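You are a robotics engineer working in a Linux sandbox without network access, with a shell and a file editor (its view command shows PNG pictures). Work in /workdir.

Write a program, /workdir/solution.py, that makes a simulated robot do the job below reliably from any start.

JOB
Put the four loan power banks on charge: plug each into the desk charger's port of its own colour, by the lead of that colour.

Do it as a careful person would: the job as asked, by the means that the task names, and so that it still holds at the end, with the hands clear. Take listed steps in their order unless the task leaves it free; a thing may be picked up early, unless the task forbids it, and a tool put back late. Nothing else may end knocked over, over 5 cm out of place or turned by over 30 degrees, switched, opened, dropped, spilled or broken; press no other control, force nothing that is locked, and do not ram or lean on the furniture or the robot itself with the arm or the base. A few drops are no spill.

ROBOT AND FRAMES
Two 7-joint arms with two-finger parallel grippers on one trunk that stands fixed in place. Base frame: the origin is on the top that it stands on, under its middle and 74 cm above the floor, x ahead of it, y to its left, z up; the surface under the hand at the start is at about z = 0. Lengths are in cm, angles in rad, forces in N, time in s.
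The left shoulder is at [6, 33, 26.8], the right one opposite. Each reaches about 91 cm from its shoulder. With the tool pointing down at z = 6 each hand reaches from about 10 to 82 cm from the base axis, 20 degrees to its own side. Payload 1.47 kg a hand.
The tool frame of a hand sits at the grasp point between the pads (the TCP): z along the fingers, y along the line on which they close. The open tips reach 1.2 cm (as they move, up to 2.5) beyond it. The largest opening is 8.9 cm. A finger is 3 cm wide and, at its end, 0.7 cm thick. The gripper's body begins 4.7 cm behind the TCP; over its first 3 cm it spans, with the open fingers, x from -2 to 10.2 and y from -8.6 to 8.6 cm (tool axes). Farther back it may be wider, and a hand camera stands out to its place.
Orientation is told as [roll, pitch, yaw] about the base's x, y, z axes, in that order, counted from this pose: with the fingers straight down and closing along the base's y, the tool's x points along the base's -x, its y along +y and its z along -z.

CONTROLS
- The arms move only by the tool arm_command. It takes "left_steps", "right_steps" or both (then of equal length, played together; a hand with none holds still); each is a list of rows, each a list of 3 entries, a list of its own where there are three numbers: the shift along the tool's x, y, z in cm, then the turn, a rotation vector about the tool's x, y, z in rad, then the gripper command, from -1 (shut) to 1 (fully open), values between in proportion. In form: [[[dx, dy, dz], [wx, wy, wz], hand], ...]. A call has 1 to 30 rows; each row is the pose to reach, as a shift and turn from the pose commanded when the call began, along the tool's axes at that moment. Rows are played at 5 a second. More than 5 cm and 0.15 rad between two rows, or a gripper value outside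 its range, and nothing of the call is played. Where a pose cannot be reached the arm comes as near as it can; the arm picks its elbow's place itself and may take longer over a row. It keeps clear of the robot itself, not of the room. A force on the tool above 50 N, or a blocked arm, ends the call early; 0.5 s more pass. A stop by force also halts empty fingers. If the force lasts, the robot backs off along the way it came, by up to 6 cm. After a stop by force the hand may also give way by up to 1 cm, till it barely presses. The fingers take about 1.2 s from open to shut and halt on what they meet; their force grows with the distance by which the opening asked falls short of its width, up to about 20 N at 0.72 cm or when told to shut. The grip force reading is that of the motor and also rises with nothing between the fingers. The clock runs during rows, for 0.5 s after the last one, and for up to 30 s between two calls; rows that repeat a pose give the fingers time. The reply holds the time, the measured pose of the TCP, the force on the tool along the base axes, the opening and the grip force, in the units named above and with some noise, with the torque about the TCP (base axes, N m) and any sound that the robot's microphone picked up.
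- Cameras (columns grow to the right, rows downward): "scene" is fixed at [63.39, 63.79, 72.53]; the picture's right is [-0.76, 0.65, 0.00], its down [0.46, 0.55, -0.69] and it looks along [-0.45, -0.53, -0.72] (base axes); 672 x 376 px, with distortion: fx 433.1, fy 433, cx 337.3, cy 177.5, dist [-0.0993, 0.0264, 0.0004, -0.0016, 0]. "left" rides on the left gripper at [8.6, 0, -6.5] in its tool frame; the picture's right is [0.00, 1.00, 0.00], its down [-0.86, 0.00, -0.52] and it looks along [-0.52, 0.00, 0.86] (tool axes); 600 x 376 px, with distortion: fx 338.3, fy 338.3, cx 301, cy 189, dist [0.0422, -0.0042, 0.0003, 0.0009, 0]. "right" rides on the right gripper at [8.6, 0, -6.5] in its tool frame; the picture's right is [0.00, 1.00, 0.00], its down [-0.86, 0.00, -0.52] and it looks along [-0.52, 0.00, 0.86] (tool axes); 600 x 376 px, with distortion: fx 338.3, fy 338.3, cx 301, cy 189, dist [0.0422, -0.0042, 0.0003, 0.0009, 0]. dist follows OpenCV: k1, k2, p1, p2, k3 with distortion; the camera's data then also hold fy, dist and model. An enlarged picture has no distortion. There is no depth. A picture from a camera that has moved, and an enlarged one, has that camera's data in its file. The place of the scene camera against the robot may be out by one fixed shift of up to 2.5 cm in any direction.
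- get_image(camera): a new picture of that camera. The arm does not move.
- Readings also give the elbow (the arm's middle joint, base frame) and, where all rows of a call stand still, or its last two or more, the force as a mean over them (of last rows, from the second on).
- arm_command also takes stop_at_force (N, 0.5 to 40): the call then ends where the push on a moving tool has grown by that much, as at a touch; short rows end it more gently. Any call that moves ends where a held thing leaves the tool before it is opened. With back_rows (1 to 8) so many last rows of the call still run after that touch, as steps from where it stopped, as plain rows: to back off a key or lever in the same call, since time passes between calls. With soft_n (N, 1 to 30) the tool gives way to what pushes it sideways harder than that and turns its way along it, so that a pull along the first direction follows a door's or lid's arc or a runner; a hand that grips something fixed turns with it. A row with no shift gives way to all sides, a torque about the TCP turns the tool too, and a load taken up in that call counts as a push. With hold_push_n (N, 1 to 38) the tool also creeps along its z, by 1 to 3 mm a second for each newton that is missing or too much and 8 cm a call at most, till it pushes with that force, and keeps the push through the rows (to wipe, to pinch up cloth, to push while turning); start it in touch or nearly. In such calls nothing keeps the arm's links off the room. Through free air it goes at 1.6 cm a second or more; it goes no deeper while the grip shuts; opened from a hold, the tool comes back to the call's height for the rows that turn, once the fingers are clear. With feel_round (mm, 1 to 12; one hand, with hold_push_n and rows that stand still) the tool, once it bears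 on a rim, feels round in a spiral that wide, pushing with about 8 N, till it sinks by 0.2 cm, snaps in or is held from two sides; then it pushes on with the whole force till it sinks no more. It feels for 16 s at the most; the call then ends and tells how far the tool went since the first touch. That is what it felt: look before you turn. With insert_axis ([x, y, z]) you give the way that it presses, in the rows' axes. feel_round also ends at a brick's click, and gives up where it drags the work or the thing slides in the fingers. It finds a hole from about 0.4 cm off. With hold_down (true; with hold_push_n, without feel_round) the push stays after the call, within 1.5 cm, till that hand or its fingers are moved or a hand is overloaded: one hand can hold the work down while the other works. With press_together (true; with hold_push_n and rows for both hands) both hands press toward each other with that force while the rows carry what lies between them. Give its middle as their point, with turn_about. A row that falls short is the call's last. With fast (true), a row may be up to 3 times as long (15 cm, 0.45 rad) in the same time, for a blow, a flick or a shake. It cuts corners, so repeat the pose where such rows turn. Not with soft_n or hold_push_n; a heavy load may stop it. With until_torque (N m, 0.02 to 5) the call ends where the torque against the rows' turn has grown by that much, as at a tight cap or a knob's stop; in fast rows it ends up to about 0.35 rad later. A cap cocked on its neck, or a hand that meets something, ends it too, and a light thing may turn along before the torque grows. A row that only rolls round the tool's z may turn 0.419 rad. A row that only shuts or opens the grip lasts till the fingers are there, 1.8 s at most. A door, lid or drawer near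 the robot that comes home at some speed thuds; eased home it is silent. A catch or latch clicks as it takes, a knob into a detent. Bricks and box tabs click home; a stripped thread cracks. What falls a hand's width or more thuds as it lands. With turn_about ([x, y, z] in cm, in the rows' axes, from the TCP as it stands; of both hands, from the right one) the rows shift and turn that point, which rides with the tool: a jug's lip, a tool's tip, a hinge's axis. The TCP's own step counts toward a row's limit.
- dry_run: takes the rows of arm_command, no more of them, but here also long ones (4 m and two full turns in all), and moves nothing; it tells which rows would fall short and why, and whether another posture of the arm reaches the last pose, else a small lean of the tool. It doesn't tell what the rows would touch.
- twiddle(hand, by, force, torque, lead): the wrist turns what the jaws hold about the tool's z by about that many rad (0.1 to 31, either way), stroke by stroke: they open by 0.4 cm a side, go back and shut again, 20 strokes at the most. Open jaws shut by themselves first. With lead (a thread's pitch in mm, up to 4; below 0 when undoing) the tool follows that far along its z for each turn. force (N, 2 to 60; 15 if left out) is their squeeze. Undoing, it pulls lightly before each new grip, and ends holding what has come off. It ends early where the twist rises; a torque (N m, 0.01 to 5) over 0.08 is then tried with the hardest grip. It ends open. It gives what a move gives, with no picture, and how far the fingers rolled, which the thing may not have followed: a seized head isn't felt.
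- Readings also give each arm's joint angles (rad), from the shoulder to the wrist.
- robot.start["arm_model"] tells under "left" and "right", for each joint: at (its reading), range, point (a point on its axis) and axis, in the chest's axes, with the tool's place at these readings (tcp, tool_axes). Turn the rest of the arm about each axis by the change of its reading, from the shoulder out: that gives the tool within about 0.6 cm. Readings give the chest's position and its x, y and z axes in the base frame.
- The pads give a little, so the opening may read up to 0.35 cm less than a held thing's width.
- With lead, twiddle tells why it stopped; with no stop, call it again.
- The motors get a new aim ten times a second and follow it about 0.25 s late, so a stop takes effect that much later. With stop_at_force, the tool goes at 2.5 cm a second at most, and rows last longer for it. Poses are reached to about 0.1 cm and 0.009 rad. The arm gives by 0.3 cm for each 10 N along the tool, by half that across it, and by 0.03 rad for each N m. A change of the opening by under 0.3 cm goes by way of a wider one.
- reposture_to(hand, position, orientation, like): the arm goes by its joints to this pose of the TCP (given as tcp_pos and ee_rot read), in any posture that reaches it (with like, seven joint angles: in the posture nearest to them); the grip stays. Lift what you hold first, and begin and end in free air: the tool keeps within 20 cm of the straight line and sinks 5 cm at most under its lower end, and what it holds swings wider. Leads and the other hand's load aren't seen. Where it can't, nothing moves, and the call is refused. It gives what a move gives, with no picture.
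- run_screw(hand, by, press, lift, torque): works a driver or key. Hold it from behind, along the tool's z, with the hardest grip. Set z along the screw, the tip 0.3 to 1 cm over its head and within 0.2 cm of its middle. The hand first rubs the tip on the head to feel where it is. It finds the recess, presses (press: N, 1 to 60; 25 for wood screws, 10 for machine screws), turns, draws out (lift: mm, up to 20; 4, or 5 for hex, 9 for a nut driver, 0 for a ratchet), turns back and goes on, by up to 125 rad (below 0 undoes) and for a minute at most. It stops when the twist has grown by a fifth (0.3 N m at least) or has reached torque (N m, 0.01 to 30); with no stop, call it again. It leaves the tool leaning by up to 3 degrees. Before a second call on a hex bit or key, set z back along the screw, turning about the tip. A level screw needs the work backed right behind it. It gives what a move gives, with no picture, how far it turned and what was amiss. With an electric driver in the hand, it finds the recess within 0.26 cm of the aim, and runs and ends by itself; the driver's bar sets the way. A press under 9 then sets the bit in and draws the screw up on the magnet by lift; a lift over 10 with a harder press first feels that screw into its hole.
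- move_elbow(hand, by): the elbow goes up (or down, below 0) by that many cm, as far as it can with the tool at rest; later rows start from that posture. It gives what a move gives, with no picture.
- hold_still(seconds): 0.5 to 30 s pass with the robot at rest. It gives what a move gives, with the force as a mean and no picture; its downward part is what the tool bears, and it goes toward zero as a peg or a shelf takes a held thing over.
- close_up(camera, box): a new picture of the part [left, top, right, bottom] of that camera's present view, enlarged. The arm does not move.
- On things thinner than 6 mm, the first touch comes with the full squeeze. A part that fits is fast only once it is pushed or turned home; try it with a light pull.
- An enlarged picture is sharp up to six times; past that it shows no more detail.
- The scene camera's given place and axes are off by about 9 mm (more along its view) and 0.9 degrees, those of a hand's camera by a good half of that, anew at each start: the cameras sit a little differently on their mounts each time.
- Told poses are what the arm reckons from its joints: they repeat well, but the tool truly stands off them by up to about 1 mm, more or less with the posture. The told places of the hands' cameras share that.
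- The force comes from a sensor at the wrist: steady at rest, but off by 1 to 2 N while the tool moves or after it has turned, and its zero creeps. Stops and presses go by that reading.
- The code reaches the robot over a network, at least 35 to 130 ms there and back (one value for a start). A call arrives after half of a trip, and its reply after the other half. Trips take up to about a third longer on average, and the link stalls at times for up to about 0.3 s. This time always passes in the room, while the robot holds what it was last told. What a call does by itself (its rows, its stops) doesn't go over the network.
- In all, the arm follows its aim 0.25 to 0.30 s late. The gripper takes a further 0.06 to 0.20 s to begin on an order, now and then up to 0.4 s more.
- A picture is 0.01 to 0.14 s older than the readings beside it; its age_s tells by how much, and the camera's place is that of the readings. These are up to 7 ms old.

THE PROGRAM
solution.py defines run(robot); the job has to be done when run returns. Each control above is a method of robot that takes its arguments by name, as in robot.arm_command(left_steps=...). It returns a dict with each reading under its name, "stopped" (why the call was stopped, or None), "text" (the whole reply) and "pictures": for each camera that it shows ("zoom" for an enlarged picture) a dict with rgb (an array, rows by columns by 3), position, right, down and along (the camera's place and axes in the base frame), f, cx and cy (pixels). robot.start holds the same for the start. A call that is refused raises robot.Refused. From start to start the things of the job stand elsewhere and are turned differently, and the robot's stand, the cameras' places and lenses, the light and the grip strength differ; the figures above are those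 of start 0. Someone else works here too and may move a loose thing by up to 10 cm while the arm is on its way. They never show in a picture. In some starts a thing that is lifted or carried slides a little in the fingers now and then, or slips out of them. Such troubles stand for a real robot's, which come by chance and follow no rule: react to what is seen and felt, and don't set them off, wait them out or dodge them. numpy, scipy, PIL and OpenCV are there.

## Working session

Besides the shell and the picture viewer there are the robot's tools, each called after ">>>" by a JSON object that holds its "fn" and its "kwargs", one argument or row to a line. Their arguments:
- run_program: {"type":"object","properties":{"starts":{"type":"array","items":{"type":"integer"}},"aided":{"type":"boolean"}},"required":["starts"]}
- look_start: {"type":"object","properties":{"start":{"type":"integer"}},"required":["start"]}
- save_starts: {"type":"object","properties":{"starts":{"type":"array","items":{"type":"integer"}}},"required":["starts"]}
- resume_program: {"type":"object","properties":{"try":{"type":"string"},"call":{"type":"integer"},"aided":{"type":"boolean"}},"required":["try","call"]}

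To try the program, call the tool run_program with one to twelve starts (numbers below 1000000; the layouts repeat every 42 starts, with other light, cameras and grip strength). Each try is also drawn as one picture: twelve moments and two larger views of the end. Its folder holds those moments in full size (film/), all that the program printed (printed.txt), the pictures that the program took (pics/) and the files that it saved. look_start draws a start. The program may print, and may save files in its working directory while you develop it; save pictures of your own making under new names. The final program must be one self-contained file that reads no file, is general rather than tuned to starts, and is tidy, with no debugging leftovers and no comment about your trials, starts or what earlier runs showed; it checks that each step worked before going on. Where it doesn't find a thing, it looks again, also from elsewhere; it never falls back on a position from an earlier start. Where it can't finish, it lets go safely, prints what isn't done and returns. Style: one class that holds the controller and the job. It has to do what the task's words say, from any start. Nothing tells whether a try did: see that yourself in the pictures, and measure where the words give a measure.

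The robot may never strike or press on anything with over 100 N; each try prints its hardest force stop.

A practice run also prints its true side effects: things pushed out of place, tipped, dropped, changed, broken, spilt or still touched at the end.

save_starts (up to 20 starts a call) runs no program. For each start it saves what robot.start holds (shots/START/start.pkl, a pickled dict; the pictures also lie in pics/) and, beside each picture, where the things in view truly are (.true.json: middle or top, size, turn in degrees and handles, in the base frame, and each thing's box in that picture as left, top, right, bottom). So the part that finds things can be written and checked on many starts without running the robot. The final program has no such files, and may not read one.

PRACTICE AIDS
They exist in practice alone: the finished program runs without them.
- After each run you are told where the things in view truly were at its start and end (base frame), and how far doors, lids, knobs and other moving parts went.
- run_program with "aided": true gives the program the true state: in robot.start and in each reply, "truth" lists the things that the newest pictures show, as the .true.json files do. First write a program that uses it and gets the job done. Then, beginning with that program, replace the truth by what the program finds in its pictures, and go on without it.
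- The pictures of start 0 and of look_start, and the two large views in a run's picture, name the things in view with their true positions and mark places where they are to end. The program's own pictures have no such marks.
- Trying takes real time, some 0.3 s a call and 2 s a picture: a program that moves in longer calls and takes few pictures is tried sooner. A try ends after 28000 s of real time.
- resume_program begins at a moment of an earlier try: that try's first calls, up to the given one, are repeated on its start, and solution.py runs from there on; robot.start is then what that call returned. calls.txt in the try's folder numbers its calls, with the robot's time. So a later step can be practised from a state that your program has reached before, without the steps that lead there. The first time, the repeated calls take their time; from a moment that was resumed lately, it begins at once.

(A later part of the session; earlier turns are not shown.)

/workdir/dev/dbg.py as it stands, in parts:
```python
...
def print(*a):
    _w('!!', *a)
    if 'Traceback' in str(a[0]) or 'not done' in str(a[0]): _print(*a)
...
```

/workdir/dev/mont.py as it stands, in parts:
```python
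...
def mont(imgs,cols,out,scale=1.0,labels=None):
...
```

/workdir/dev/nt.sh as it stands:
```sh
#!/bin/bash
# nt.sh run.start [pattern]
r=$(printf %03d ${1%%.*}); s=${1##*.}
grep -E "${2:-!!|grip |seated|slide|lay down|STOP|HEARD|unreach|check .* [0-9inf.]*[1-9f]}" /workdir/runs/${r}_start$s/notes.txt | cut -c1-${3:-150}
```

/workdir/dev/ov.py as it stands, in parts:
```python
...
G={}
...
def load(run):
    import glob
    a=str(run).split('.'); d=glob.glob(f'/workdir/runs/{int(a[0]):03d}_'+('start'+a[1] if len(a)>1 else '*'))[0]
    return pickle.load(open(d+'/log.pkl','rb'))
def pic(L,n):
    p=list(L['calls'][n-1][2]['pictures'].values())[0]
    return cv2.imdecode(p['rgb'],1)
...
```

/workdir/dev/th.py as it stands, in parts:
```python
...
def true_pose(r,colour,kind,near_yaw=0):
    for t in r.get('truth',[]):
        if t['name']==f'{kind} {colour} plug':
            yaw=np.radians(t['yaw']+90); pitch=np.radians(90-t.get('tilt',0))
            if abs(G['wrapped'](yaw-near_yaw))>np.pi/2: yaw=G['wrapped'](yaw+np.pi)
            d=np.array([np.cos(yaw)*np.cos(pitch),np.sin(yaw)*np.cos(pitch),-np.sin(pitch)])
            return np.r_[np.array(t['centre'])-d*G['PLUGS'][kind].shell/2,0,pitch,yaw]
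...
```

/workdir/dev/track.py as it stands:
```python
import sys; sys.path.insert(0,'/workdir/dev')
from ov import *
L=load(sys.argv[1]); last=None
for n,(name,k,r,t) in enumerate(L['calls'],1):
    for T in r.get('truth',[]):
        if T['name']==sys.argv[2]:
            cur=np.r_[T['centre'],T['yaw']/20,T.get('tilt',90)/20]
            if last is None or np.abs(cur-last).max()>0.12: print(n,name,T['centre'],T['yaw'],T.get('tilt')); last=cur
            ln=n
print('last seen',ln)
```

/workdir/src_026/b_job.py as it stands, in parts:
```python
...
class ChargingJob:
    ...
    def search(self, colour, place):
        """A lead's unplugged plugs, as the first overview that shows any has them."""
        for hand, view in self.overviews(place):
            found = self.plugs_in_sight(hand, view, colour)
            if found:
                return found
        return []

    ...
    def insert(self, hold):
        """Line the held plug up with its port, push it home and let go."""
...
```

```bash
cd /workdir && python3 dev/story.py 27; dev/nt.sh 27.48302 "hold |picked|!!|STOP|HEARD|seated|lay down" 170 | head -100
```

```text
7_start1003 481s: ys | yw | rw | 166:rs L x0.8 r1.59 z0.7 o0.8 LAY | 192:rs R x2.1 r1.55 z0.6 o0.8 <P stopped in row 9 (right hand): the held thing left the tool; the comma> | 192: <attempt red failed: the right hand did not get through: stopped in row 9> | 228:rs R x2.1 r1.47 z0.6 o0.8 HAND1.33 IN | gw | gs | 318:bs L x0.8 r-0.20 z0.3 o1.28 IN | bw
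start150223 786s: 73:rs L x2.1 o1.25 LAY | rs | 114:TUG | 121: <P stopped in row 2 (left hand): the held thing left the tool; the comman> | 124:rw L x-2.3 o0.23 h0.80 LAY | 128: <RD pop> | 133: <small red plug: it does not sit flush in its port> | rs | 182:TUG | 185: <attempt red failed: the fingers do not get down far enough> | 207:TUG | 217:rw L x-3.8 o0.23 h0.27 LAY | 221: <RD pop> | 226: <small red plug: it does not sit flush in its port> | 263:rs R x2.1 r1.57 z0.7 o0.79 HAND1.32 IN | rw | ys | yw | 389:gs R x0.8 o1.25 LAY | gw | 446:gs R x0.8 r-0.17 z0.2 o1.25 IN | 472:bw L x0.8 o1.58 LAY | 499:bw L x0.8 o1.58 LAY | bs | bw
_start17388 404s: rs | rw | 133:ys R x0.8 r-0.18 z0.3 o1.28 IN | yw | gw | 215:gs R x0.8 r-0.19 z0.3 o1.28 IN | 241:bw L x0.8 o1.59 LAY | 273:bs L x0.8 lean0.05 r0.29 z0.4 o1.28 IN | bw
start286647 454s: rw | rs | yw | ys | 182:gs R x0.8 o1.24 LAY | gw | 240:gs R x0.8 r-0.20 z0.3 o1.29 IN | 266:bw L x0.8 o1.61 LAY | 298:bs L x0.8 r-0.18 z0.3 o1.29 IN | bw
start333777 461s: rs | rw | 110:slide yw | yw | ys | 196:gs R x0.8 o1.29 LAY | gw | 254:gs R x0.8 r-0.21 z0.3 o1.29 IN | 280:bw L x0.8 o1.6 LAY | bs | bw
start409118 449s: rs | 99:rw R x0.8 o1.61 LAY | rw | 158:ys L x0.8 r-0.18 z0.3 o1.25 IN | yw | 211:gs R x0.8 o1.25 LAY | gw | gs | 293:bw L x0.8 o1.61 LAY | 325:bs L x0.8 r-0.20 z0.4 o1.25 IN | bw
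_start48302 1197s: 74:rs L x0.8 o1.27 h0.19 <attempt red failed: the plug cannot be made out in the fingers> | 76:rs L x0.8 LAY | 103:rs L x0.8 o1.27 <attempt red failed: the plug cannot be made out in the fingers> | 105:rs L x0.8 LAY | 132:rs L x-1.4 o1.27 LAY | rw | 191:rs L x0.8 o1.27 h0.21 <P stopped in row 3 (left hand): the held thing left the tool; the comman> | 191: <attempt red failed: the left hand did not get through: stopped in row 3 > | 193:rs L x0.8 LAY | yw | ys | 275:gw R x0.8 o1.61 LAY | gw | 329:gs R x0.8 r-0.17 z0.3 o1.27 IN | 355:bw L x0.8 o1.61 LAY | 383:bs L x0.8 r0.25 z0.5 o1.27 <attempt blue failed: the plug sits badly in the fingers> | 385:bs L x0.8 LAY | 418:bw R x2.0 o1.64 h0.27 LAY | 451:bs R x0.8 lean0.03 r0.38 z0.4 o1.27 IN | bw | 524:rs L x0.8 o1.25 <attempt red failed: the plug sits badly in the fingers> | 526:rs L x0.8 LAY | 557:rs L x-1.4 o1.27 h0.25 LAY | 583:rs L x0.8 o1.27 <attempt red failed: the plug cannot be made out in the fingers> | 585:rs L x0.8 LAY | 611:rs L x0.8 o1.27 <attempt red failed: the plug cannot be made out in the fingers> | 613:rs L x0.8 LAY | 659:rs L x2.1 o1.27 LAY | 685:rs L x0.8 o1.27 <attempt red failed: the plug cannot be made out in the fingers> | 687:rs L x0.8 LAY | 699:TUG | 704:rs L x-2.4 o0.16 LAY | 731:rs L x0.8 o1.27 h0.18 <attempt red failed: the plug cannot be made out in the fingers> | 733:rs L x0.8 LAY | 766:rs L x0.8 o1.25 <attempt red failed: the plug cannot be made out in the fingers> | 768:rs L x0.8 LAY | 814:rs L x2.1 o1.27 LAY | 847:rs L x0.8 o1.27 <attempt red failed: the plug sits badly in the fingers> | 849:rs L x0.8 LAY | 875:rs L x0.8 o1.27 <attempt red failed: the plug cannot be made out in the fingers> | 877:rs L x0.8 LAY | 903:rs L x2.1 o1.27 LAY | 929:rs L x0.8 o1.27 <attempt red failed: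 the plug cannot be made out in the fingers> | 931:rs L x0.8 LAY | 956: <not done: the small red plug is not in its port>
start530071 532s: 73:rs L x2.1 o1.27 LAY | rs | 114:TUG | 117: <attempt red failed: the fingers do not get down far enough> | 126:TUG | 132:rw L x-3.0 o0.29 h0.15 LAY | rw | ys | yw | 245:gs R x0.8 o1.27 LAY | gw | 302:gs R x0.8 r-0.16 z0.2 o1.27 IN | 328:bw L x0.8 o1.6 LAY | 360:bs L x0.8 r-0.20 z0.4 o1.27 IN | bw
start604870 528s: rs | rw | 127:yw L x2.0 o1.61 LAY | 155:ys L x2.1 o1.24 LAY | ys | yw | 244:gs R x0.8 o1.29 LAY | gw | gs | 330:bs L x0.8 r-0.17 z0.3 o1.29 IN | bw
start771204 351s: rs | rw | ys | 162:yw R x0.8 r-0.24 z1.0 o1.66 IN | gw | 216:gs R x0.8 r-0.20 z0.4 o1.3 IN | 254:bs L x0.8 r-0.21 z0.4 o1.22 IN | bw
start864209 388s: rs | rw | yw | ys | gw | 222:gs R x0.8 r-0.20 z0.3 o1.29 IN | 247:bw L x0.8 o1.6 LAY | 278:bs L x0.8 lean0.07 r0.37 z0.4 o1.29 IN | bw
_start95530 530s: rs | rw | ys | 159:yw L x-1.4 o1.6 LAY | 186:yw L x-1.4 o1.6 LAY | 212:yw L x-1.4 o1.6 LAY | 244:yw R x0.8 o1.6 h0.24 <attempt yellow failed: the plug sits badly in the fingers> | 246:yw R x0.8 LAY | 277:yw R x0.8 r0.21 z0.5 o1.6 IN | gw | 333:gs R x0.8 r-0.20 z0.3 o1.25 IN | 363:bs L x0.8 r-0.19 z0.4 o1.27 IN | bw
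[72 64s] picked left [ 0.08   0.013  0.19  -0.001 -0.003  0.004] 1.27
[74 68s] hold red small None None
[74 68s] !! attempt red failed: the plug cannot be made out in the fingers
[76 74s] lay down 1.769 [31.9   14.478  0.4    0.     0.     0.001] [0. 0. 0. 0. 0. 0.]
[101 100s] picked left [-0.042  0.011 -0.01  -0.002  0.     0.005] 1.27
[103 103s] hold red small None None
[103 103s] !! attempt red failed: the plug cannot be made out in the fingers
[105 111s] lay down 1.74 [24.7   17.499  0.4    0.     0.     0.   ] [0. 0. 0. 0. 0. 0.]
[130 138s] picked left [-0.007  0.065 -0.01   0.002  0.002  0.002] 1.27
[132 143s] lay down 0.705 [27.1   11.565  0.4    0.     0.     0.089] [0. 0. 0. 0. 0. 0.]
[157 170s] picked left [ 0.008  0.041  0.006  0.005 -0.002 -0.001] 1.61
[159 175s] hold red wide [ 0.723 -0.058 -2.205  0.049] [ 0.002 -0.058  0.002  0.03 ]
[163 182s] seated red wide left (0, 0.07) [ 0.096 -0.128 -0.035]
[190 209s] picked left [ 0.085 -0.084  0.21   0.002  0.    -0.   ] 1.27
[191 210s] STOP stopped in row 3 (left hand): the held thing left the tool; the commanded pose is now the measured one
[191 210s] !! attempt red failed: the left hand did not get through: stopped in row 3 (left hand): the held thing left the tool; the commanded pose is now the measured on
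[193 214s] lay down 0.74 [27.1    2.72   0.4    0.     0.     0.459] [0. 0. 0. 0. 0. 0.]
[217 238s] picked right [ 0.034 -0.002  0.05   0.002  0.002 -0.003] 1.61
[220 248s] hold yellow wide [ 0.772  0.042 -2.239  0.033] [0.022 0.042 0.026 0.022]
[224 254s] seated yellow wide right (0, 0.07) [-0.028  0.065  0.024]
[243 274s] picked right [-0.014 -0.055  0.02  -0.003  0.     0.006] 1.25
[245 279s] hold yellow small [ 0.855  0.026 -2.317 -0.006] [ 0.051  0.026  0.059 -0.011]
[250 288s] seated yellow small right (0, 0.07) [0.073 0.023 0.013]
[273 314s] picked right [ 0.002 -0.04   0.     0.     0.    -0.005] 1.61
[275 322s] lay down 1.836 [ 29.5   -29.7     0.45    0.      0.     -5.806] [0. 0. 0. 0. 0. 0.]
[298 354s] picked left [ 0.02   0.04   0.031  0.     0.002 -0.   ] 1.61
[300 359s] hold green wide [ 0.725 -0.039 -2.222  0.018] [ 0.008 -0.039  0.008 -0.004]
[304 366s] seated green wide left (0, 0.07) [ 0.12  -0.089 -0.076]
[323 389s] picked right [-0.025 -0.07   0.03   0.     0.002  0.001] 1.27
[325 392s] hold green small [ 0.847  0.02  -2.32   0.023] [ 0.051  0.02   0.06  -0.005]
[329 398s] seated green small right (0, 0.07) [ 0.087 -0.    -0.003]
[353 423s] picked left [ 0.018  0.088 -0.074  0.    -0.004  0.   ] 1.61
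[355 428s] lay down 0.883 [31.9   41.012  0.45   0.     0.     0.665] [0. 0. 0. 0. 0. 0.]
[380 455s] picked left [ 0.011  0.042 -0.007 -0.002  0.003  0.005] 1.27
[383 464s] hold blue small [ 0.727 -0.055 -2.293 -0.197] [-0.094 -0.055 -0.103 -0.173]
[383 464s] !! attempt blue failed: the plug sits badly in the fingers
[385 480s] lay down 3.48 [22.3   15.487  0.4    0.     0.    -0.   ] [0. 0. 0. 0. 0. 0.]
[416 516s] picked right [-0.024 -0.014  0.27   0.004 -0.002 -0.005] 1.64
[418 520s] lay down 0.746 [17.5   20.006  0.45   0.     0.     0.436] [0. 0. 0. 0. 0. 0.]
[444 552s] picked right [ 0.059  0.024  0.013  0.    -0.002  0.001] 1.27
[446 558s] hold blue small [ 0.775  0.016 -2.343 -0.105] [-0.01   0.016 -0.012 -0.092]
[451 566s] seated blue small right (0, 0.07) [ 0.019  0.025 -0.05 ]
[473 590s] picked left [ 0.044  0.066 -0.037  0.     0.002  0.007] 1.61
[475 594s] hold blue wide [ 0.706 -0.036 -2.158 -0.025] [ 0.003 -0.036  0.004 -0.04 ]
[479 601s] seated blue wide left (0, 0.07) [ 0.05  -0.115 -0.06 ]
[522 639s] picked left [-0.013 -0.034  0.002  0.002 -0.002  0.004] 1.25
[524 643s] hold red small [ 0.833 -0.062 -2.256 -0.433] [-0.047 -0.062 -0.051 -0.429]
[524 643s] !! attempt red failed: the plug sits badly in the fingers
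[526 648s] lay down 0.951 [29.5   20.484  0.4    0.     0.     0.002] [ 0.  0.  0.  0.  0. -0.]
[555 681s] picked left [ 0.002 -0.     0.25   0.005 -0.002  0.001] 1.27
[557 688s] lay down 1.288 [22.3   14.124  0.4    0.     0.    -0.315] [0. 0. 0. 0. 0. 0.]
[581 714s] picked left [-0.049  0.025 -0.045 -0.005  0.007 -0.003] 1.27
[583 717s] hold red small None None
[583 717s] !! attempt red failed: the plug cannot be made out in the fingers
[585 722s] lay down 0.95 [29.5   23.466  0.4    0.     0.    -0.   ] [ 0.  0.  0.  0.  0. -0.]
[609 751s] picked left [ 0.009 -0.071  0.037  0.002 -0.002  0.002] 1.27
[611 753s] hold red small None None
[611 753s] !! attempt red failed: the plug cannot be made out in the fingers
[613 762s] lay down 1.831 [22.3  14.46  0.4   0.    0.    0.  ] [0. 0. 0. 0. 0. 0.]
[657 804s] picked left [0.01  0.013 0.01  0.004 0.004 0.002] 1.27
[659 809s] lay down 0.708 [22.3    7.707  0.4    0.     0.    -0.005] [0. 0. 0. 0. 0. 0.]
[683 835s] picked left [-0.009  0.067 -0.073  0.002 -0.003  0.002] 1.27
[685 839s] hold red small None None
[685 839s] !! attempt red failed: the plug cannot be made out in the fingers
[687 844s] lay down 0.952 [29.5   20.496  0.4    0.     0.    -0.   ] [ 0.  0.  0.  0.  0. -0.]
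[702 866s] picked left [ 0.008 -0.047  0.02   0.002  0.003 -0.   ] 0.16
[704 874s] lay down 1.49 [19.9   10.087  0.4    0.     0.     2.147] [0. 0. 0. 0. 0. 0.]
[729 904s] picked left [ 0.026 -0.014  0.176  0.002 -0.005 -0.002] 1.27
[731 908s] hold red small None None
[731 908s] !! attempt red failed: the plug cannot be made out in the fingers
[733 920s] lay down 2.552 [24.7    2.469  0.4    0.     0.    -0.001] [ 0.  0.  0.  0.  0. -0.]
[757 946s] picked left [-0.03   0.06  -0.02   0.002 -0.002  0.001] 1.25
[759 950s] hold red small [ 0.805 -0.071 -2.256 -0.147] [-0.068 -0.071 -0.075 -0.174]
[766 958s] hold red small None None
[766 958s] !! attempt red failed: the plug cannot be made out in the fingers
[768 967s] lay down 2.113 [22.3   14.582  0.4    0.     0.    -0.   ] [ 0.  0.  0.  0.  0. -0.]
[812 1009s] picked left [ 0.039 -0.019  0.064  0.002 -0.002 -0.004] 1.27
[814 1014s] lay down 0.713 [22.3    8.179  0.4    0.     0.    -0.001] [0. 0. 0. 0. 0. 0.]
[838 1040s] picked left [ 0.021  0.028  0.045 -0.002 -0.004 -0.006] 1.27
[840 1044s] hold red small [ 0.847 -0.071 -2.217  0.023] [ 0.028 -0.071  0.031  0.001]
[847 1051s] hold red small [ 0.754 -0.065 -2.258 -0.149] [ 0.     0.007 -0.043 -0.172]
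[847 1051s] !! attempt red failed: the plug sits badly in the fingers
[849 1063s] lay down 2.553 [24.7    2.566  0.4    0.     0.     0.001] [ 0.  0.  0.  0.  0. -0.]
[873 1089s] picked left [-0.063  0.083  0.03   0.007 -0.002  0.001] 1.27
[875 1093s] hold red small None None
[875 1093s] !! attempt red failed: the plug cannot be made out in the fingers
[877 1102s] lay down 2.352 [22.3   14.484  0.4    0.     0.    -0.001] [0. 0. 0. 0. 0. 0.]
[901 1129s] picked left [-0.033  0.061 -0.036 -0.004  0.004 -0.   ] 1.27
[903 1134s] lay down 0.714 [22.3    8.169  0.4    0.     0.     0.004] [ 0.  0.  0.  0.  0. -0.]
[927 1160s] picked left [ 0.     0.038  0.014  0.     0.002 -0.004] 1.27
[929 1163s] hold red small None None
[929 1163s] !! attempt red failed: the plug cannot be made out in the fingers
[931 1175s] lay down 2.552 [24.7    2.484  0.4    0.     0.     0.   ] [0. 0. 0. 0. 0. 0.]
[956 1197s] !! not done: the small red plug is not in its port
```

```bash
cd /workdir && cat dev/iv.py; python3 dev/iv.py 3 0.9 27.48302:74 27.48302:103 27.48302:159 27.48302:524 27.48302:583 27.48302:611 27.48302:759 27.48302:766 27.48302:840 27.48302:847 27.48302:383 27.48302:929; python3 dev/track.py 27.48302 "small red plug" | head -20
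```

```text
"""iv.py cols scale run:n ... -> last inspect view(s) before call n (suffix a = all three)"""
import sys; sys.path.insert(0,'/workdir/dev')
from ov import *
ims=[];nm=[];C={}
for a in sys.argv[3:]:
    run,n=a.split(':'); L=C.setdefault(run,None) or load(run); C[run]=L
    Ns=[N for N in L['notes'] if N['args'][0]=='inspect' and N['n']<=int(n.rstrip('a'))]
    Ns=[N for N in Ns if N['plug'][0] is Ns[-1]['plug'][0]] if n.endswith('a') else Ns[-1:]
    for N in Ns: ims.append(cv2.convertScaleAbs(overlay(L,N),alpha=1.3)[:,90:510]); nm.append(f"{run}:{N['n']}")
mont(ims,int(sys.argv[1]),'/workdir/v/t.png',float(sys.argv[2]),nm)
1 reposture_to [38.1, 25.4, 0.4] -10.0 90
73 arm_command [38.5, 23.6, 4.3] -89.0 90
75 arm_command [38.5, 23.6, 6.4] -89.0 90
76 arm_command [33.1, 14.5, 6.3] -89.0 90
77 arm_command [33.1, 14.5, 1.4] -89.0 90
78 arm_command [33.1, 14.5, 0.4] -90.0 90
79 arm_command [33.3, 14.5, 0.4] -82.0 90
102 arm_command [38.5, 23.6, 4.3] -90.0 90
104 arm_command [38.4, 23.5, 6.6] -90.0 90
105 arm_command [25.9, 17.5, 6.6] -90.0 90
106 arm_command [25.9, 17.5, 1.7] -90.0 90
107 arm_command [25.9, 17.5, 0.4] -90.0 90
108 arm_command [26.1, 17.5, 0.4] -85.0 90
131 arm_command [26.2, 17.6, 6.6] -84.0 90
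132 arm_command [26.1, 11.5, 6.6] -84.0 90
133 arm_command [26.1, 11.6, 1.6] -84.0 90
134 arm_command [26.1, 11.5, 0.4] -84.0 90
135 arm_command [26.3, 11.6, 0.4] -94.0 90
158 arm_command [26.5, 10.5, 0.4] -72.0 90
160 arm_command [27.0, 10.2, 0.4] -69.0 90
```

View /workdir/v/t.png

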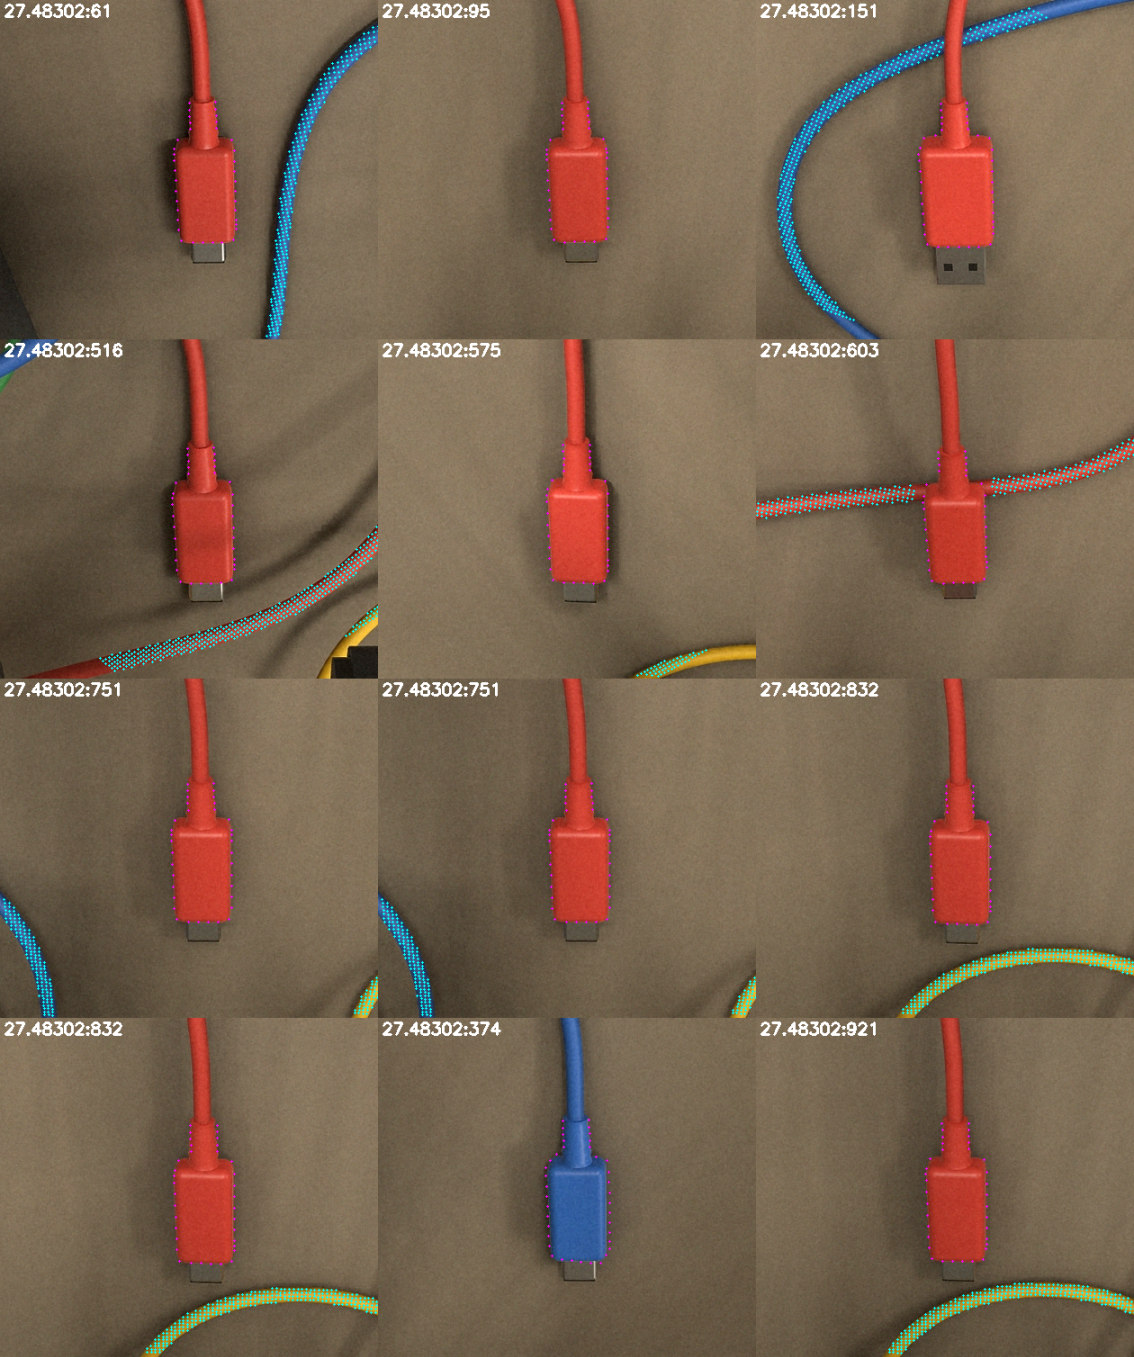

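```bash
cd /workdir && cat dev/ov.py; cat > dev/hv.py <<'EOF'
"""hv.py cols scale run:n ... -> hold view at call n"""
import sys; sys.path.insert(0,'/workdir/dev')
from ov import *
ims=[];nm=[];C={}
for a in sys.argv[3:]:
    run,n=a.split(':'); L=C.setdefault(run,None) or load(run); C[run]=L
    N=[N for N in L['notes'] if N['args'][0]=='hold' and N['n']<=int(n)][-1]
    ims.append(cv2.convertScaleAbs(pic(L,N['n']),alpha=1.6)[:,130:470]); nm.append(f"{run}:{N['n']}")
mont(ims,int(sys.argv[1]),'/workdir/v/t.png',float(sys.argv[2]),nm)
EOF
python3 dev/hv.py 4 1 27.48302:74 27.48302:103 27.48302:159 27.48302:524 27.48302:583 27.48302:611 27.48302:759 27.48302:766 27.48302:840 27.48302:847 27.48302:383 27.48302:929; dev/nt.sh 27.48302 "edges|calib|press|port " 170 | head -70
```

```text
"""overlay viewer: ov.py run pattern [out] [cols] [scale] [first:last]"""
import sys,pickle,cv2,numpy as np,re
sys.path.insert(0,'/workdir/dev'); from mont import mont
from types import SimpleNamespace
G={}
exec(open('/workdir/src/a_vision.py').read()+open('/workdir/src/b_job.py').read(),G); G['note']=lambda *a,**k:None
np.set_printoptions(precision=3,suppress=True,linewidth=200)
def load(run):
    import glob
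    a=str(run).split('.'); d=glob.glob(f'/workdir/runs/{int(a[0]):03d}_'+('start'+a[1] if len(a)>1 else '*'))[0]
    return pickle.load(open(d+'/log.pkl','rb'))
def pic(L,n):
    p=list(L['calls'][n-1][2]['pictures'].values())[0]
    return cv2.imdecode(p['rgb'],1)
def view_of(L,N):
    im=pic(L,N['n']); rgb=im[...,::-1].astype(np.float32)
    return SimpleNamespace(rgb=rgb,size=np.array(rgb.shape[1::-1]),chroma=G['chroma'](cv2.GaussianBlur(rgb,(0,0),0.8))-np.float32(N['white']),origin=N['origin'],axes=N['axes'],focal=N['focal'],centre=N['centre'],dist=N['dist'],n=N['n'],white=N['white']),im
def draw_plug(im,v,pose,kind,col=(255,0,255)):
    for p in G['project'](v,G['placed'](pose,G['plug_outline'](v,pose,kind))): cv2.circle(im,tuple(np.round(p).astype(int).tolist()),1,col,-1)
def overlay(L,N):
    v,im=view_of(L,N)
    if 'plug' in N: draw_plug(im,v,*N['plug'])
    for p in N.get('plugs',[]): draw_plug(im,v,*p)
    if 'points' in N:
        for p in G['project'](v,np.concatenate(list(N['points'].values())) if isinstance(N['points'],dict) else N['points']): cv2.circle(im,tuple(np.round(p).astype(int).tolist()),1,(255,255,0),-1)
    if 'port' in N:
        pose,kind=N['port']; m=G['PLUGS'][kind].mouth
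        q=G['project'](v,G['placed'](pose,[(0,a*m[0],b*m[1]) for a,b in((1,1),(1,-1),(-1,-1),(-1,1))]))
        cv2.polylines(im,[np.round(q).astype(np.int32)],True,(255,0,255),1)
    return im
if __name__=='__main__':
    L=load(sys.argv[1]); pat=sys.argv[2]; a=sys.argv+[None]*5
    Ns=[N for N in L['notes'] if re.search(pat,f"{N['n']} "+' '.join(x for x in N['args'] if isinstance(x,str)))]
    if a[6]: Ns=eval(f'Ns[{a[6]}]')
    mont([overlay(L,N) for N in Ns],int(a[4] or 3),a[3] or '/workdir/v/ov.png',float(a[5] or 0.8),[f"{N['n']} "+' '.join(x for x in N['args'] if isinstance(x,str)) for N in Ns])
    print(len(Ns))
[15 15s] calibrated right [ 0.014 -0.28   1.067  0.005 -0.    -0.   ] [42.526 -0.025  4.155  0.     0.    -0.001] [ 0.005 -0.061]
[39 35s] calibrated left [ 1.095  0.18   0.804  0.001  0.006 -0.003] [42.384 -0.022  4.234  0.     0.     0.   ] [ 0.04 -0.12]
[74 68s] edges [-1.08  1.  ] -0.052 0.074
[103 103s] edges [-1.3   0.93] -0.071 0.077
[159 175s] edges [-1.16  1.04] -0.058 0.511
[161 176s] port match 0.793 [0.04 0.02]
[161 176s] port red wide [-0.    0.04  0.02  0.    0.    0.  ]
[163 182s] press 18 1.296 snap [-0.6, -1.1, -2.5]
[220 248s] edges [-1.11  1.05] 0.042 0.415
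[222 249s] port match 0.748 [ 0.02 -0.03]
[222 249s] port yellow wide [ 0.    0.02 -0.03  0.    0.    0.  ]
[224 254s] press 18 1.172 snap [-0.1, 0.6, -2.7]
[245 279s] edges [-0.98  1.03] 0.026 0.421
[247 281s] port match 0.962 [ 0.03 -0.03]
[247 281s] port yellow small [ 0.    0.03 -0.03  0.    0.    0.  ]
[249 285s] press 18 0.454  [2.8, 1.7, -1.9]
[250 288s] press 26 0.772 snap [-0.1, -0.3, 0.2]
[300 359s] edges [-1.17  1.07] -0.039 0.526
[302 361s] port match 0.791 [0.03 0.01]
[302 361s] port green wide [-0.    0.03  0.01  0.    0.    0.  ]
[304 366s] press 18 1.319 snap [-0.8, -0.6, 0.6]
[325 392s] edges [-0.96  1.01] 0.02 0.425
[327 394s] port match 0.97 [ 0.03 -0.02]
[327 394s] port green small [ 0.    0.03 -0.02  0.    0.    0.  ]
[329 398s] press 18 0.787 snap [0.0, 0.2, -0.7]
[383 464s] edges [-1.31  0.95] -0.055 0.085
[446 558s] edges [-1.13  1.  ] 0.016 0.353
[448 560s] port match 0.965 [ 0.03 -0.02]
[448 560s] port blue small [ 0.    0.03 -0.02  0.    0.    0.  ]
[450 564s] press 18 0.629 snap [-0.7, -0.1, -0.1]
[451 566s] press 26 0.719 snap [-0.7, -0.1, -2.0]
[475 594s] edges [-1.2   1.09] -0.036 0.464
[477 595s] port match 0.784 [0.02 0.01]
[477 595s] port blue wide [-0.    0.02  0.01  0.    0.    0.  ]
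[479 601s] press 18 1.249 snap [-1.0, 0.3, 0.3]
[524 643s] edges [-1.29  1.11] -0.062 0.105
[583 717s] edges [-1.27  0.94] -0.049 0.08
[611 753s] edges [-1.06  0.86] -0.071 0.073
[685 839s] edges [-1.08  0.94] -0.023 0.056
[731 908s] edges [-1.22  0.98] -0.068 0.073
[759 950s] edges [-1.25  0.96] -0.071 0.089
[761 951s] port match 0.805 [0.03 0.02]
[761 951s] port red small [-0.    0.03  0.02  0.    0.    0.  ]
[763 955s] press 18 0.153  [-1.6, 0.3, -1.0]
[766 958s] edges [-1.1  1.1] -0.071 0.065
[840 1044s] edges [-1.02  1.  ] -0.071 0.117
[842 1045s] port match 0.789 [0.02 0.03]
[842 1045s] port red small [-0.    0.02  0.03  0.    0.    0.  ]
[844 1049s] press 18 0.194  [-1.6, -0.7, -2.6]
[847 1051s] edges [-1.18  1.03] -0.065 0.105
[875 1093s] edges [-1.2  1. ] -0.075 0.07
[929 1163s] edges [-1.35  0.91] -0.049 0.078
```

View /workdir/v/t.png

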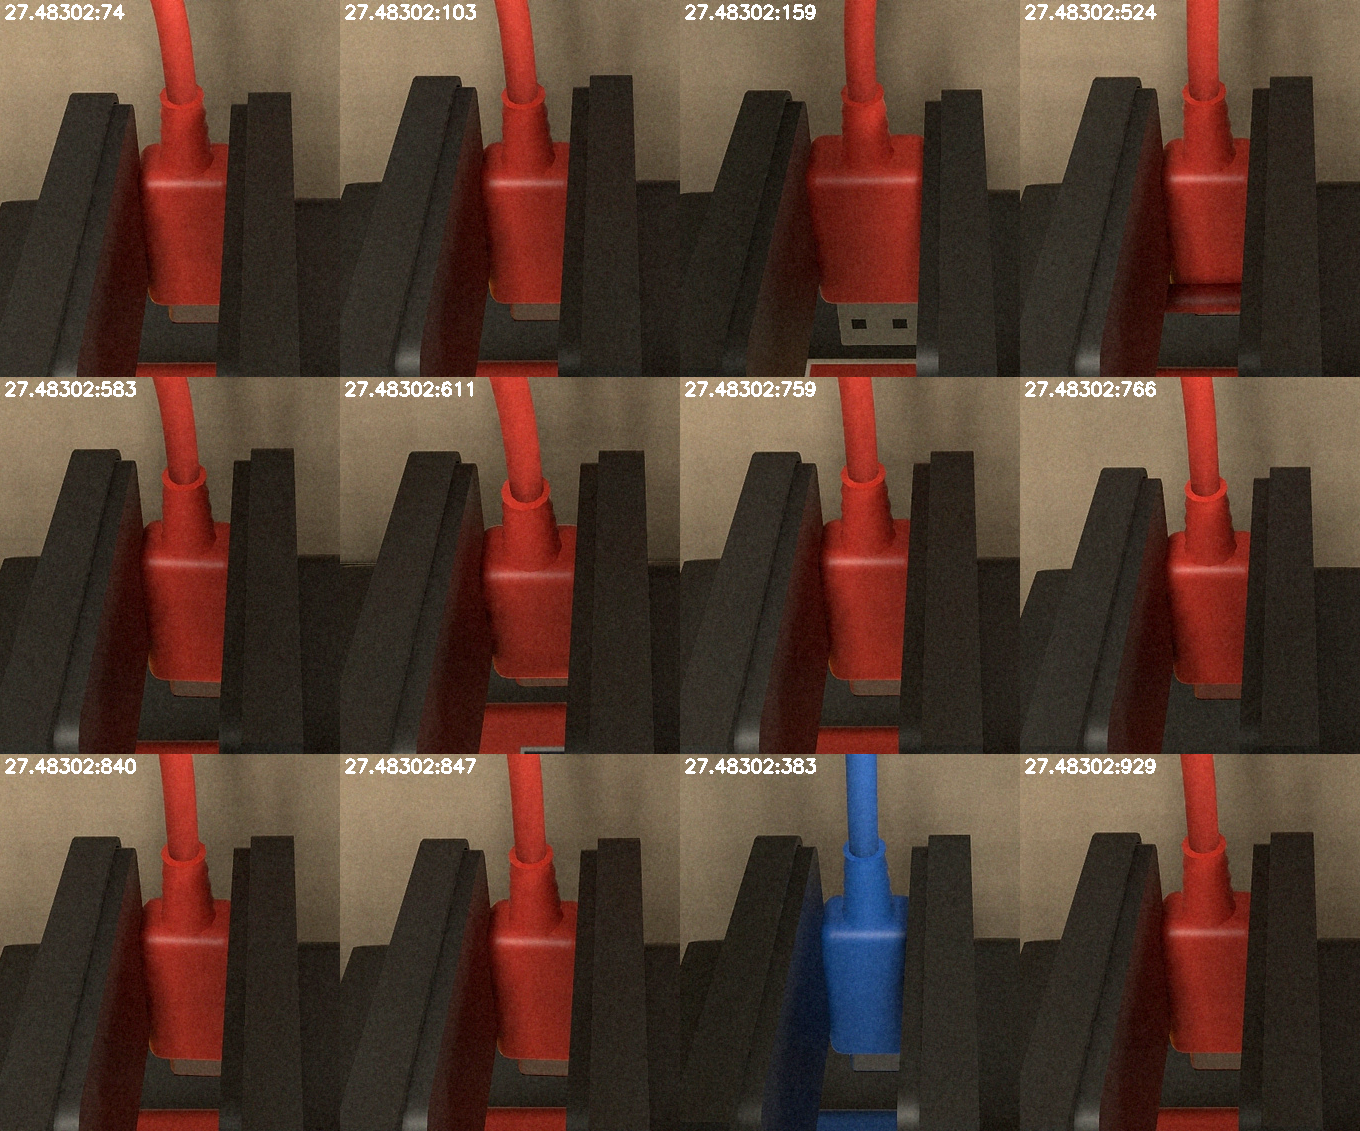

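```bash
cd /workdir && ls dev; grep -l "fit_hold" dev/*.py; python3 - <<'EOF'
import glob,re,numpy as np
M={}
for f in sorted(glob.glob('/workdir/runs/*/notes.txt')):
    st=f.split('start')[1].split('/')[0]
    for l in open(f):
        m=re.search(r'calibrated (\w+) \[([^\]]*)\]',l)
        if m: M[st,m[1]]=np.array(m[2].split(),float)
A=np.array(list(M.values())); np.set_printoptions(precision=3,suppress=True)
print(len(A),A.mean(0),A.std(0),np.abs(A).max(0))
for ax in range(3):
    print(ax,[(k,round(float(v[ax]),2)) for k,v in sorted(M.items(),key=lambda kv:-abs(kv[1][ax]))[:8]])
EOF
```

```text
base.py
build.sh
cl.py
dbg.py
dist.py
ed.py
final_026.py
fit1.py
fit2.py
fit3.py
geo.py
hv.py
iv.py
layouts.pkl
lint.py
lm.py
mont.py
nt.sh
ov.py
ovs.py
p0.npy
pv.py
story.py
summ.py
t.py
t2.py
t3.py
t4.py
th.py
thsum.py
ti.py
top.py
track.py
tv.py
vis.py
x1.py
x2.py
x3.py
x4.py
dev/final_026.py
dev/t4.py
dev/th.py
152 [ 0.083  0.061  0.077 -0.     0.001  0.   ] [0.322 0.351 0.611 0.005 0.005 0.006] [1.095 1.008 1.642 0.015 0.014 0.016]
0 [(('48302', 'left'), 1.09), (('159', 'right'), -0.8), (('4', 'right'), 0.78), (('82', 'left'), -0.74), (('31', 'left'), 0.71), (('76', 'right'), -0.69), (('74', 'left'), 0.68), (('864209', 'right'), 0.68)]
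1 [(('91', 'right'), 1.01), (('159', 'left'), 0.95), (('6', 'right'), -0.8), (('136', 'left'), 0.72), (('113', 'left'), -0.71), (('5', 'left'), 0.68), (('14', 'left'), 0.66), (('1003', 'right'), 0.66)]
2 [(('21', 'right'), 1.64), (('85', 'left'), -1.58), (('1003', 'left'), 1.48), (('165', 'left'), 1.35), (('14', 'left'), 1.21), (('95530', 'left'), 1.18), (('16', 'left'), -1.18), (('39', 'left'), 1.17)]
```

```bash
cd /workdir && cat dev/th.py dev/thsum.py; ls runs/*/log.pkl | wc -l; du -sh runs; df -h /workdir | tail -1; ls -la /tmp/*.pkl v/*.pkl 2>/dev/null
```

```text
import sys; sys.path.insert(0,'/workdir/dev')
from ov import *
def true_pose(r,colour,kind,near_yaw=0):
    for t in r.get('truth',[]):
        if t['name']==f'{kind} {colour} plug':
            yaw=np.radians(t['yaw']+90); pitch=np.radians(90-t.get('tilt',0))
            if abs(G['wrapped'](yaw-near_yaw))>np.pi/2: yaw=G['wrapped'](yaw+np.pi)
            d=np.array([np.cos(yaw)*np.cos(pitch),np.sin(yaw)*np.cos(pitch),-np.sin(pitch)])
            return np.r_[np.array(t['centre'])-d*G['PLUGS'][kind].shell/2,0,pitch,yaw]
if __name__=='__main__':
  for run in sys.argv[1:]:
    if run[0]=='-': continue
    L=load(run)
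    for N in L['notes']:
        if N['args'][0]=='hold':
            r=L['calls'][N['n']-1][2]; _,c,k=N['args'][:3]
            T=true_pose(r,c,k)
            if T is None: print(N['n'],'no truth'); continue
            pose,exp=N['data'][:2]
            th=np.r_[G['within'](pose,T[:3]),T[4]-pose[4]]
            ed=[]; G['note']=lambda *a,**k: ed.extend(a[1:])
            h=G['fit_hold'](view_of(L,N)[0],pose,c,k,*N['data'][1:])
            print(run,N['n'],c,k,'true',th,'prior err',exp-th,'meas err',None if h is None else h-th,'w %.2f s %.2f'%(np.mean(ed[1]),ed[2]))
import sys,re,numpy as np
for f in sys.argv[1:]:
    E=[];bad=[]
    for l in open(f):
        m=re.search(r'meas err \[(.*?)\]',l)
        if not m: bad.append(l[:30].strip()+' none'); continue
        e=np.array(m.group(1).split(),float); E.append(e)
        if abs(e[1])>0.17 or abs(e[2])>0.3 or abs(e[3])>0.08 or abs(e[0])>0.3: bad.append(' '.join(l.split()[:4])+str(e.round(2)))
    E=np.array(E); print(f,len(E),'med',np.median(E,0).round(3),'mad',(1.48*np.median(abs(E-np.median(E,0)),0)).round(3)); print('\n'.join(bad))
110
5.4G	runs
/dev/vda        252G  6.9G   75G   9% /
```

```bash
cd /workdir && cat > dev/hds.py <<'EOF'
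"""collect all in-hand views with truth -> /tmp/holds.pkl"""
import sys,glob,os; sys.path.insert(0,'/workdir/dev')
from th import *
D=pickle.load(open('/tmp/holds.pkl','rb')) if os.path.exists('/tmp/holds.pkl') else {}
for f in sorted(glob.glob('/workdir/runs/*/log.pkl')):
    name=f.split('/')[-2]; run=f"{int(name[:3])}.{name.split('start')[1]}"
    if run in D or int(name[:3])<12: continue
    try: L=pickle.load(open(f,'rb'))
    except Exception as e: print(run,e); continue
    D[run]=[]
    for N in L['notes']:
        if N['args'][0]=='hold' and 'data' in N and 'white' in N:
            r=L['calls'][N['n']-1][2]; _,c,k=N['args'][:3]
            T=true_pose(r,c,k)
            if T is None: continue
            pose=N['data'][0]
            D[run].append(dict(N={q:N[q] for q in('n','origin','axes','focal','centre','dist','white','data')},c=c,k=k,jpg=list(r['pictures'].values())[0]['rgb'],true=np.r_[G['within'](pose,T[:3]),T[4]-pose[4]],tp=T))
pickle.dump(D,open('/tmp/holds.pkl','wb')); print(len(D),sum(map(len,D.values())))
EOF
cat > dev/hev.py <<'EOF'
"""evaluate fit_hold on /tmp/holds.pkl; optional file with overrides"""
import sys; sys.path.insert(0,'/workdir/dev')
from ov import *
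def vw(d):
    N=d['N']; rgb=cv2.imdecode(d['jpg'],1)[...,::-1].astype(np.float32)
    return SimpleNamespace(rgb=rgb,size=np.array(rgb.shape[1::-1]),chroma=G['chroma'](cv2.GaussianBlur(rgb,(0,0),0.8))-np.float32(N['white']),origin=N['origin'],axes=N['axes'],focal=N['focal'],centre=N['centre'],dist=N['dist'])
D=pickle.load(open('/tmp/holds.pkl','rb'))
if __name__=='__main__':
    if len(sys.argv)>1: exec(open(sys.argv[1]).read(),G)
    E=[];S=[]
    for run,ds in D.items():
        for d in ds:
            ed=[]; G['note']=lambda *a,**k: ed.extend(a[1:])
            h=G['fit_hold'](vw(d),d['N']['data'][0],d['c'],d['k'],*d['N']['data'][1:])
            t=d['true'].copy(); S.append(ed[2])
            if h is None: print(run,d['N']['n'],d['c'],d['k'],'none',t.round(2),'s%.2f'%ed[2]); continue
            e=h-t; sh=G['PLUGS'][d['k']]; Lg=sh.half[0]+sh.shell
            tip=e[2]-Lg*(np.sin(h[3])-np.sin(t[3])); E.append(np.r_[e,tip])
            if abs(e[1])>0.15 or abs(tip)>0.3 or abs(e[3])>0.1 or abs(e[0])>0.3 or ed[2]<0.15: print(run,d['N']['n'],d['c'],d['k'],'true',t.round(2),'err',e.round(2),'tip %.2f s%.2f'%(tip,ed[2]))
    E=np.array(E); print(len(E),'med',np.median(E,0).round(3),'mad',(1.48*np.median(abs(E-np.median(E,0)),0)).round(3),'p95',np.percentile(abs(E),95,axis=0).round(3),'strength',np.percentile(S,[0,1,5,50]).round(2))
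EOF
time python3 dev/hds.py; time python3 dev/hev.py
```

```text
Traceback (most recent call last):
  File "/workdir/dev/hds.py", line 11, in <module>
    for N in L['notes']:
             ~^^^^^^^^^
TypeError: list indices must be integers or slices, not str

real	0m0.534s
user	0m0.661s
sys	0m0.056s
Traceback (most recent call last):
  File "/workdir/dev/hev.py", line 7, in <module>
    D=pickle.load(open('/tmp/holds.pkl','rb'))
                  ~~~~^^^^^^^^^^^^^^^^^^^^^^^
FileNotFoundError: [Errno 2] No such file or directory: '/tmp/holds.pkl'

real	0m0.415s
user	0m0.563s
sys	0m0.048s
```

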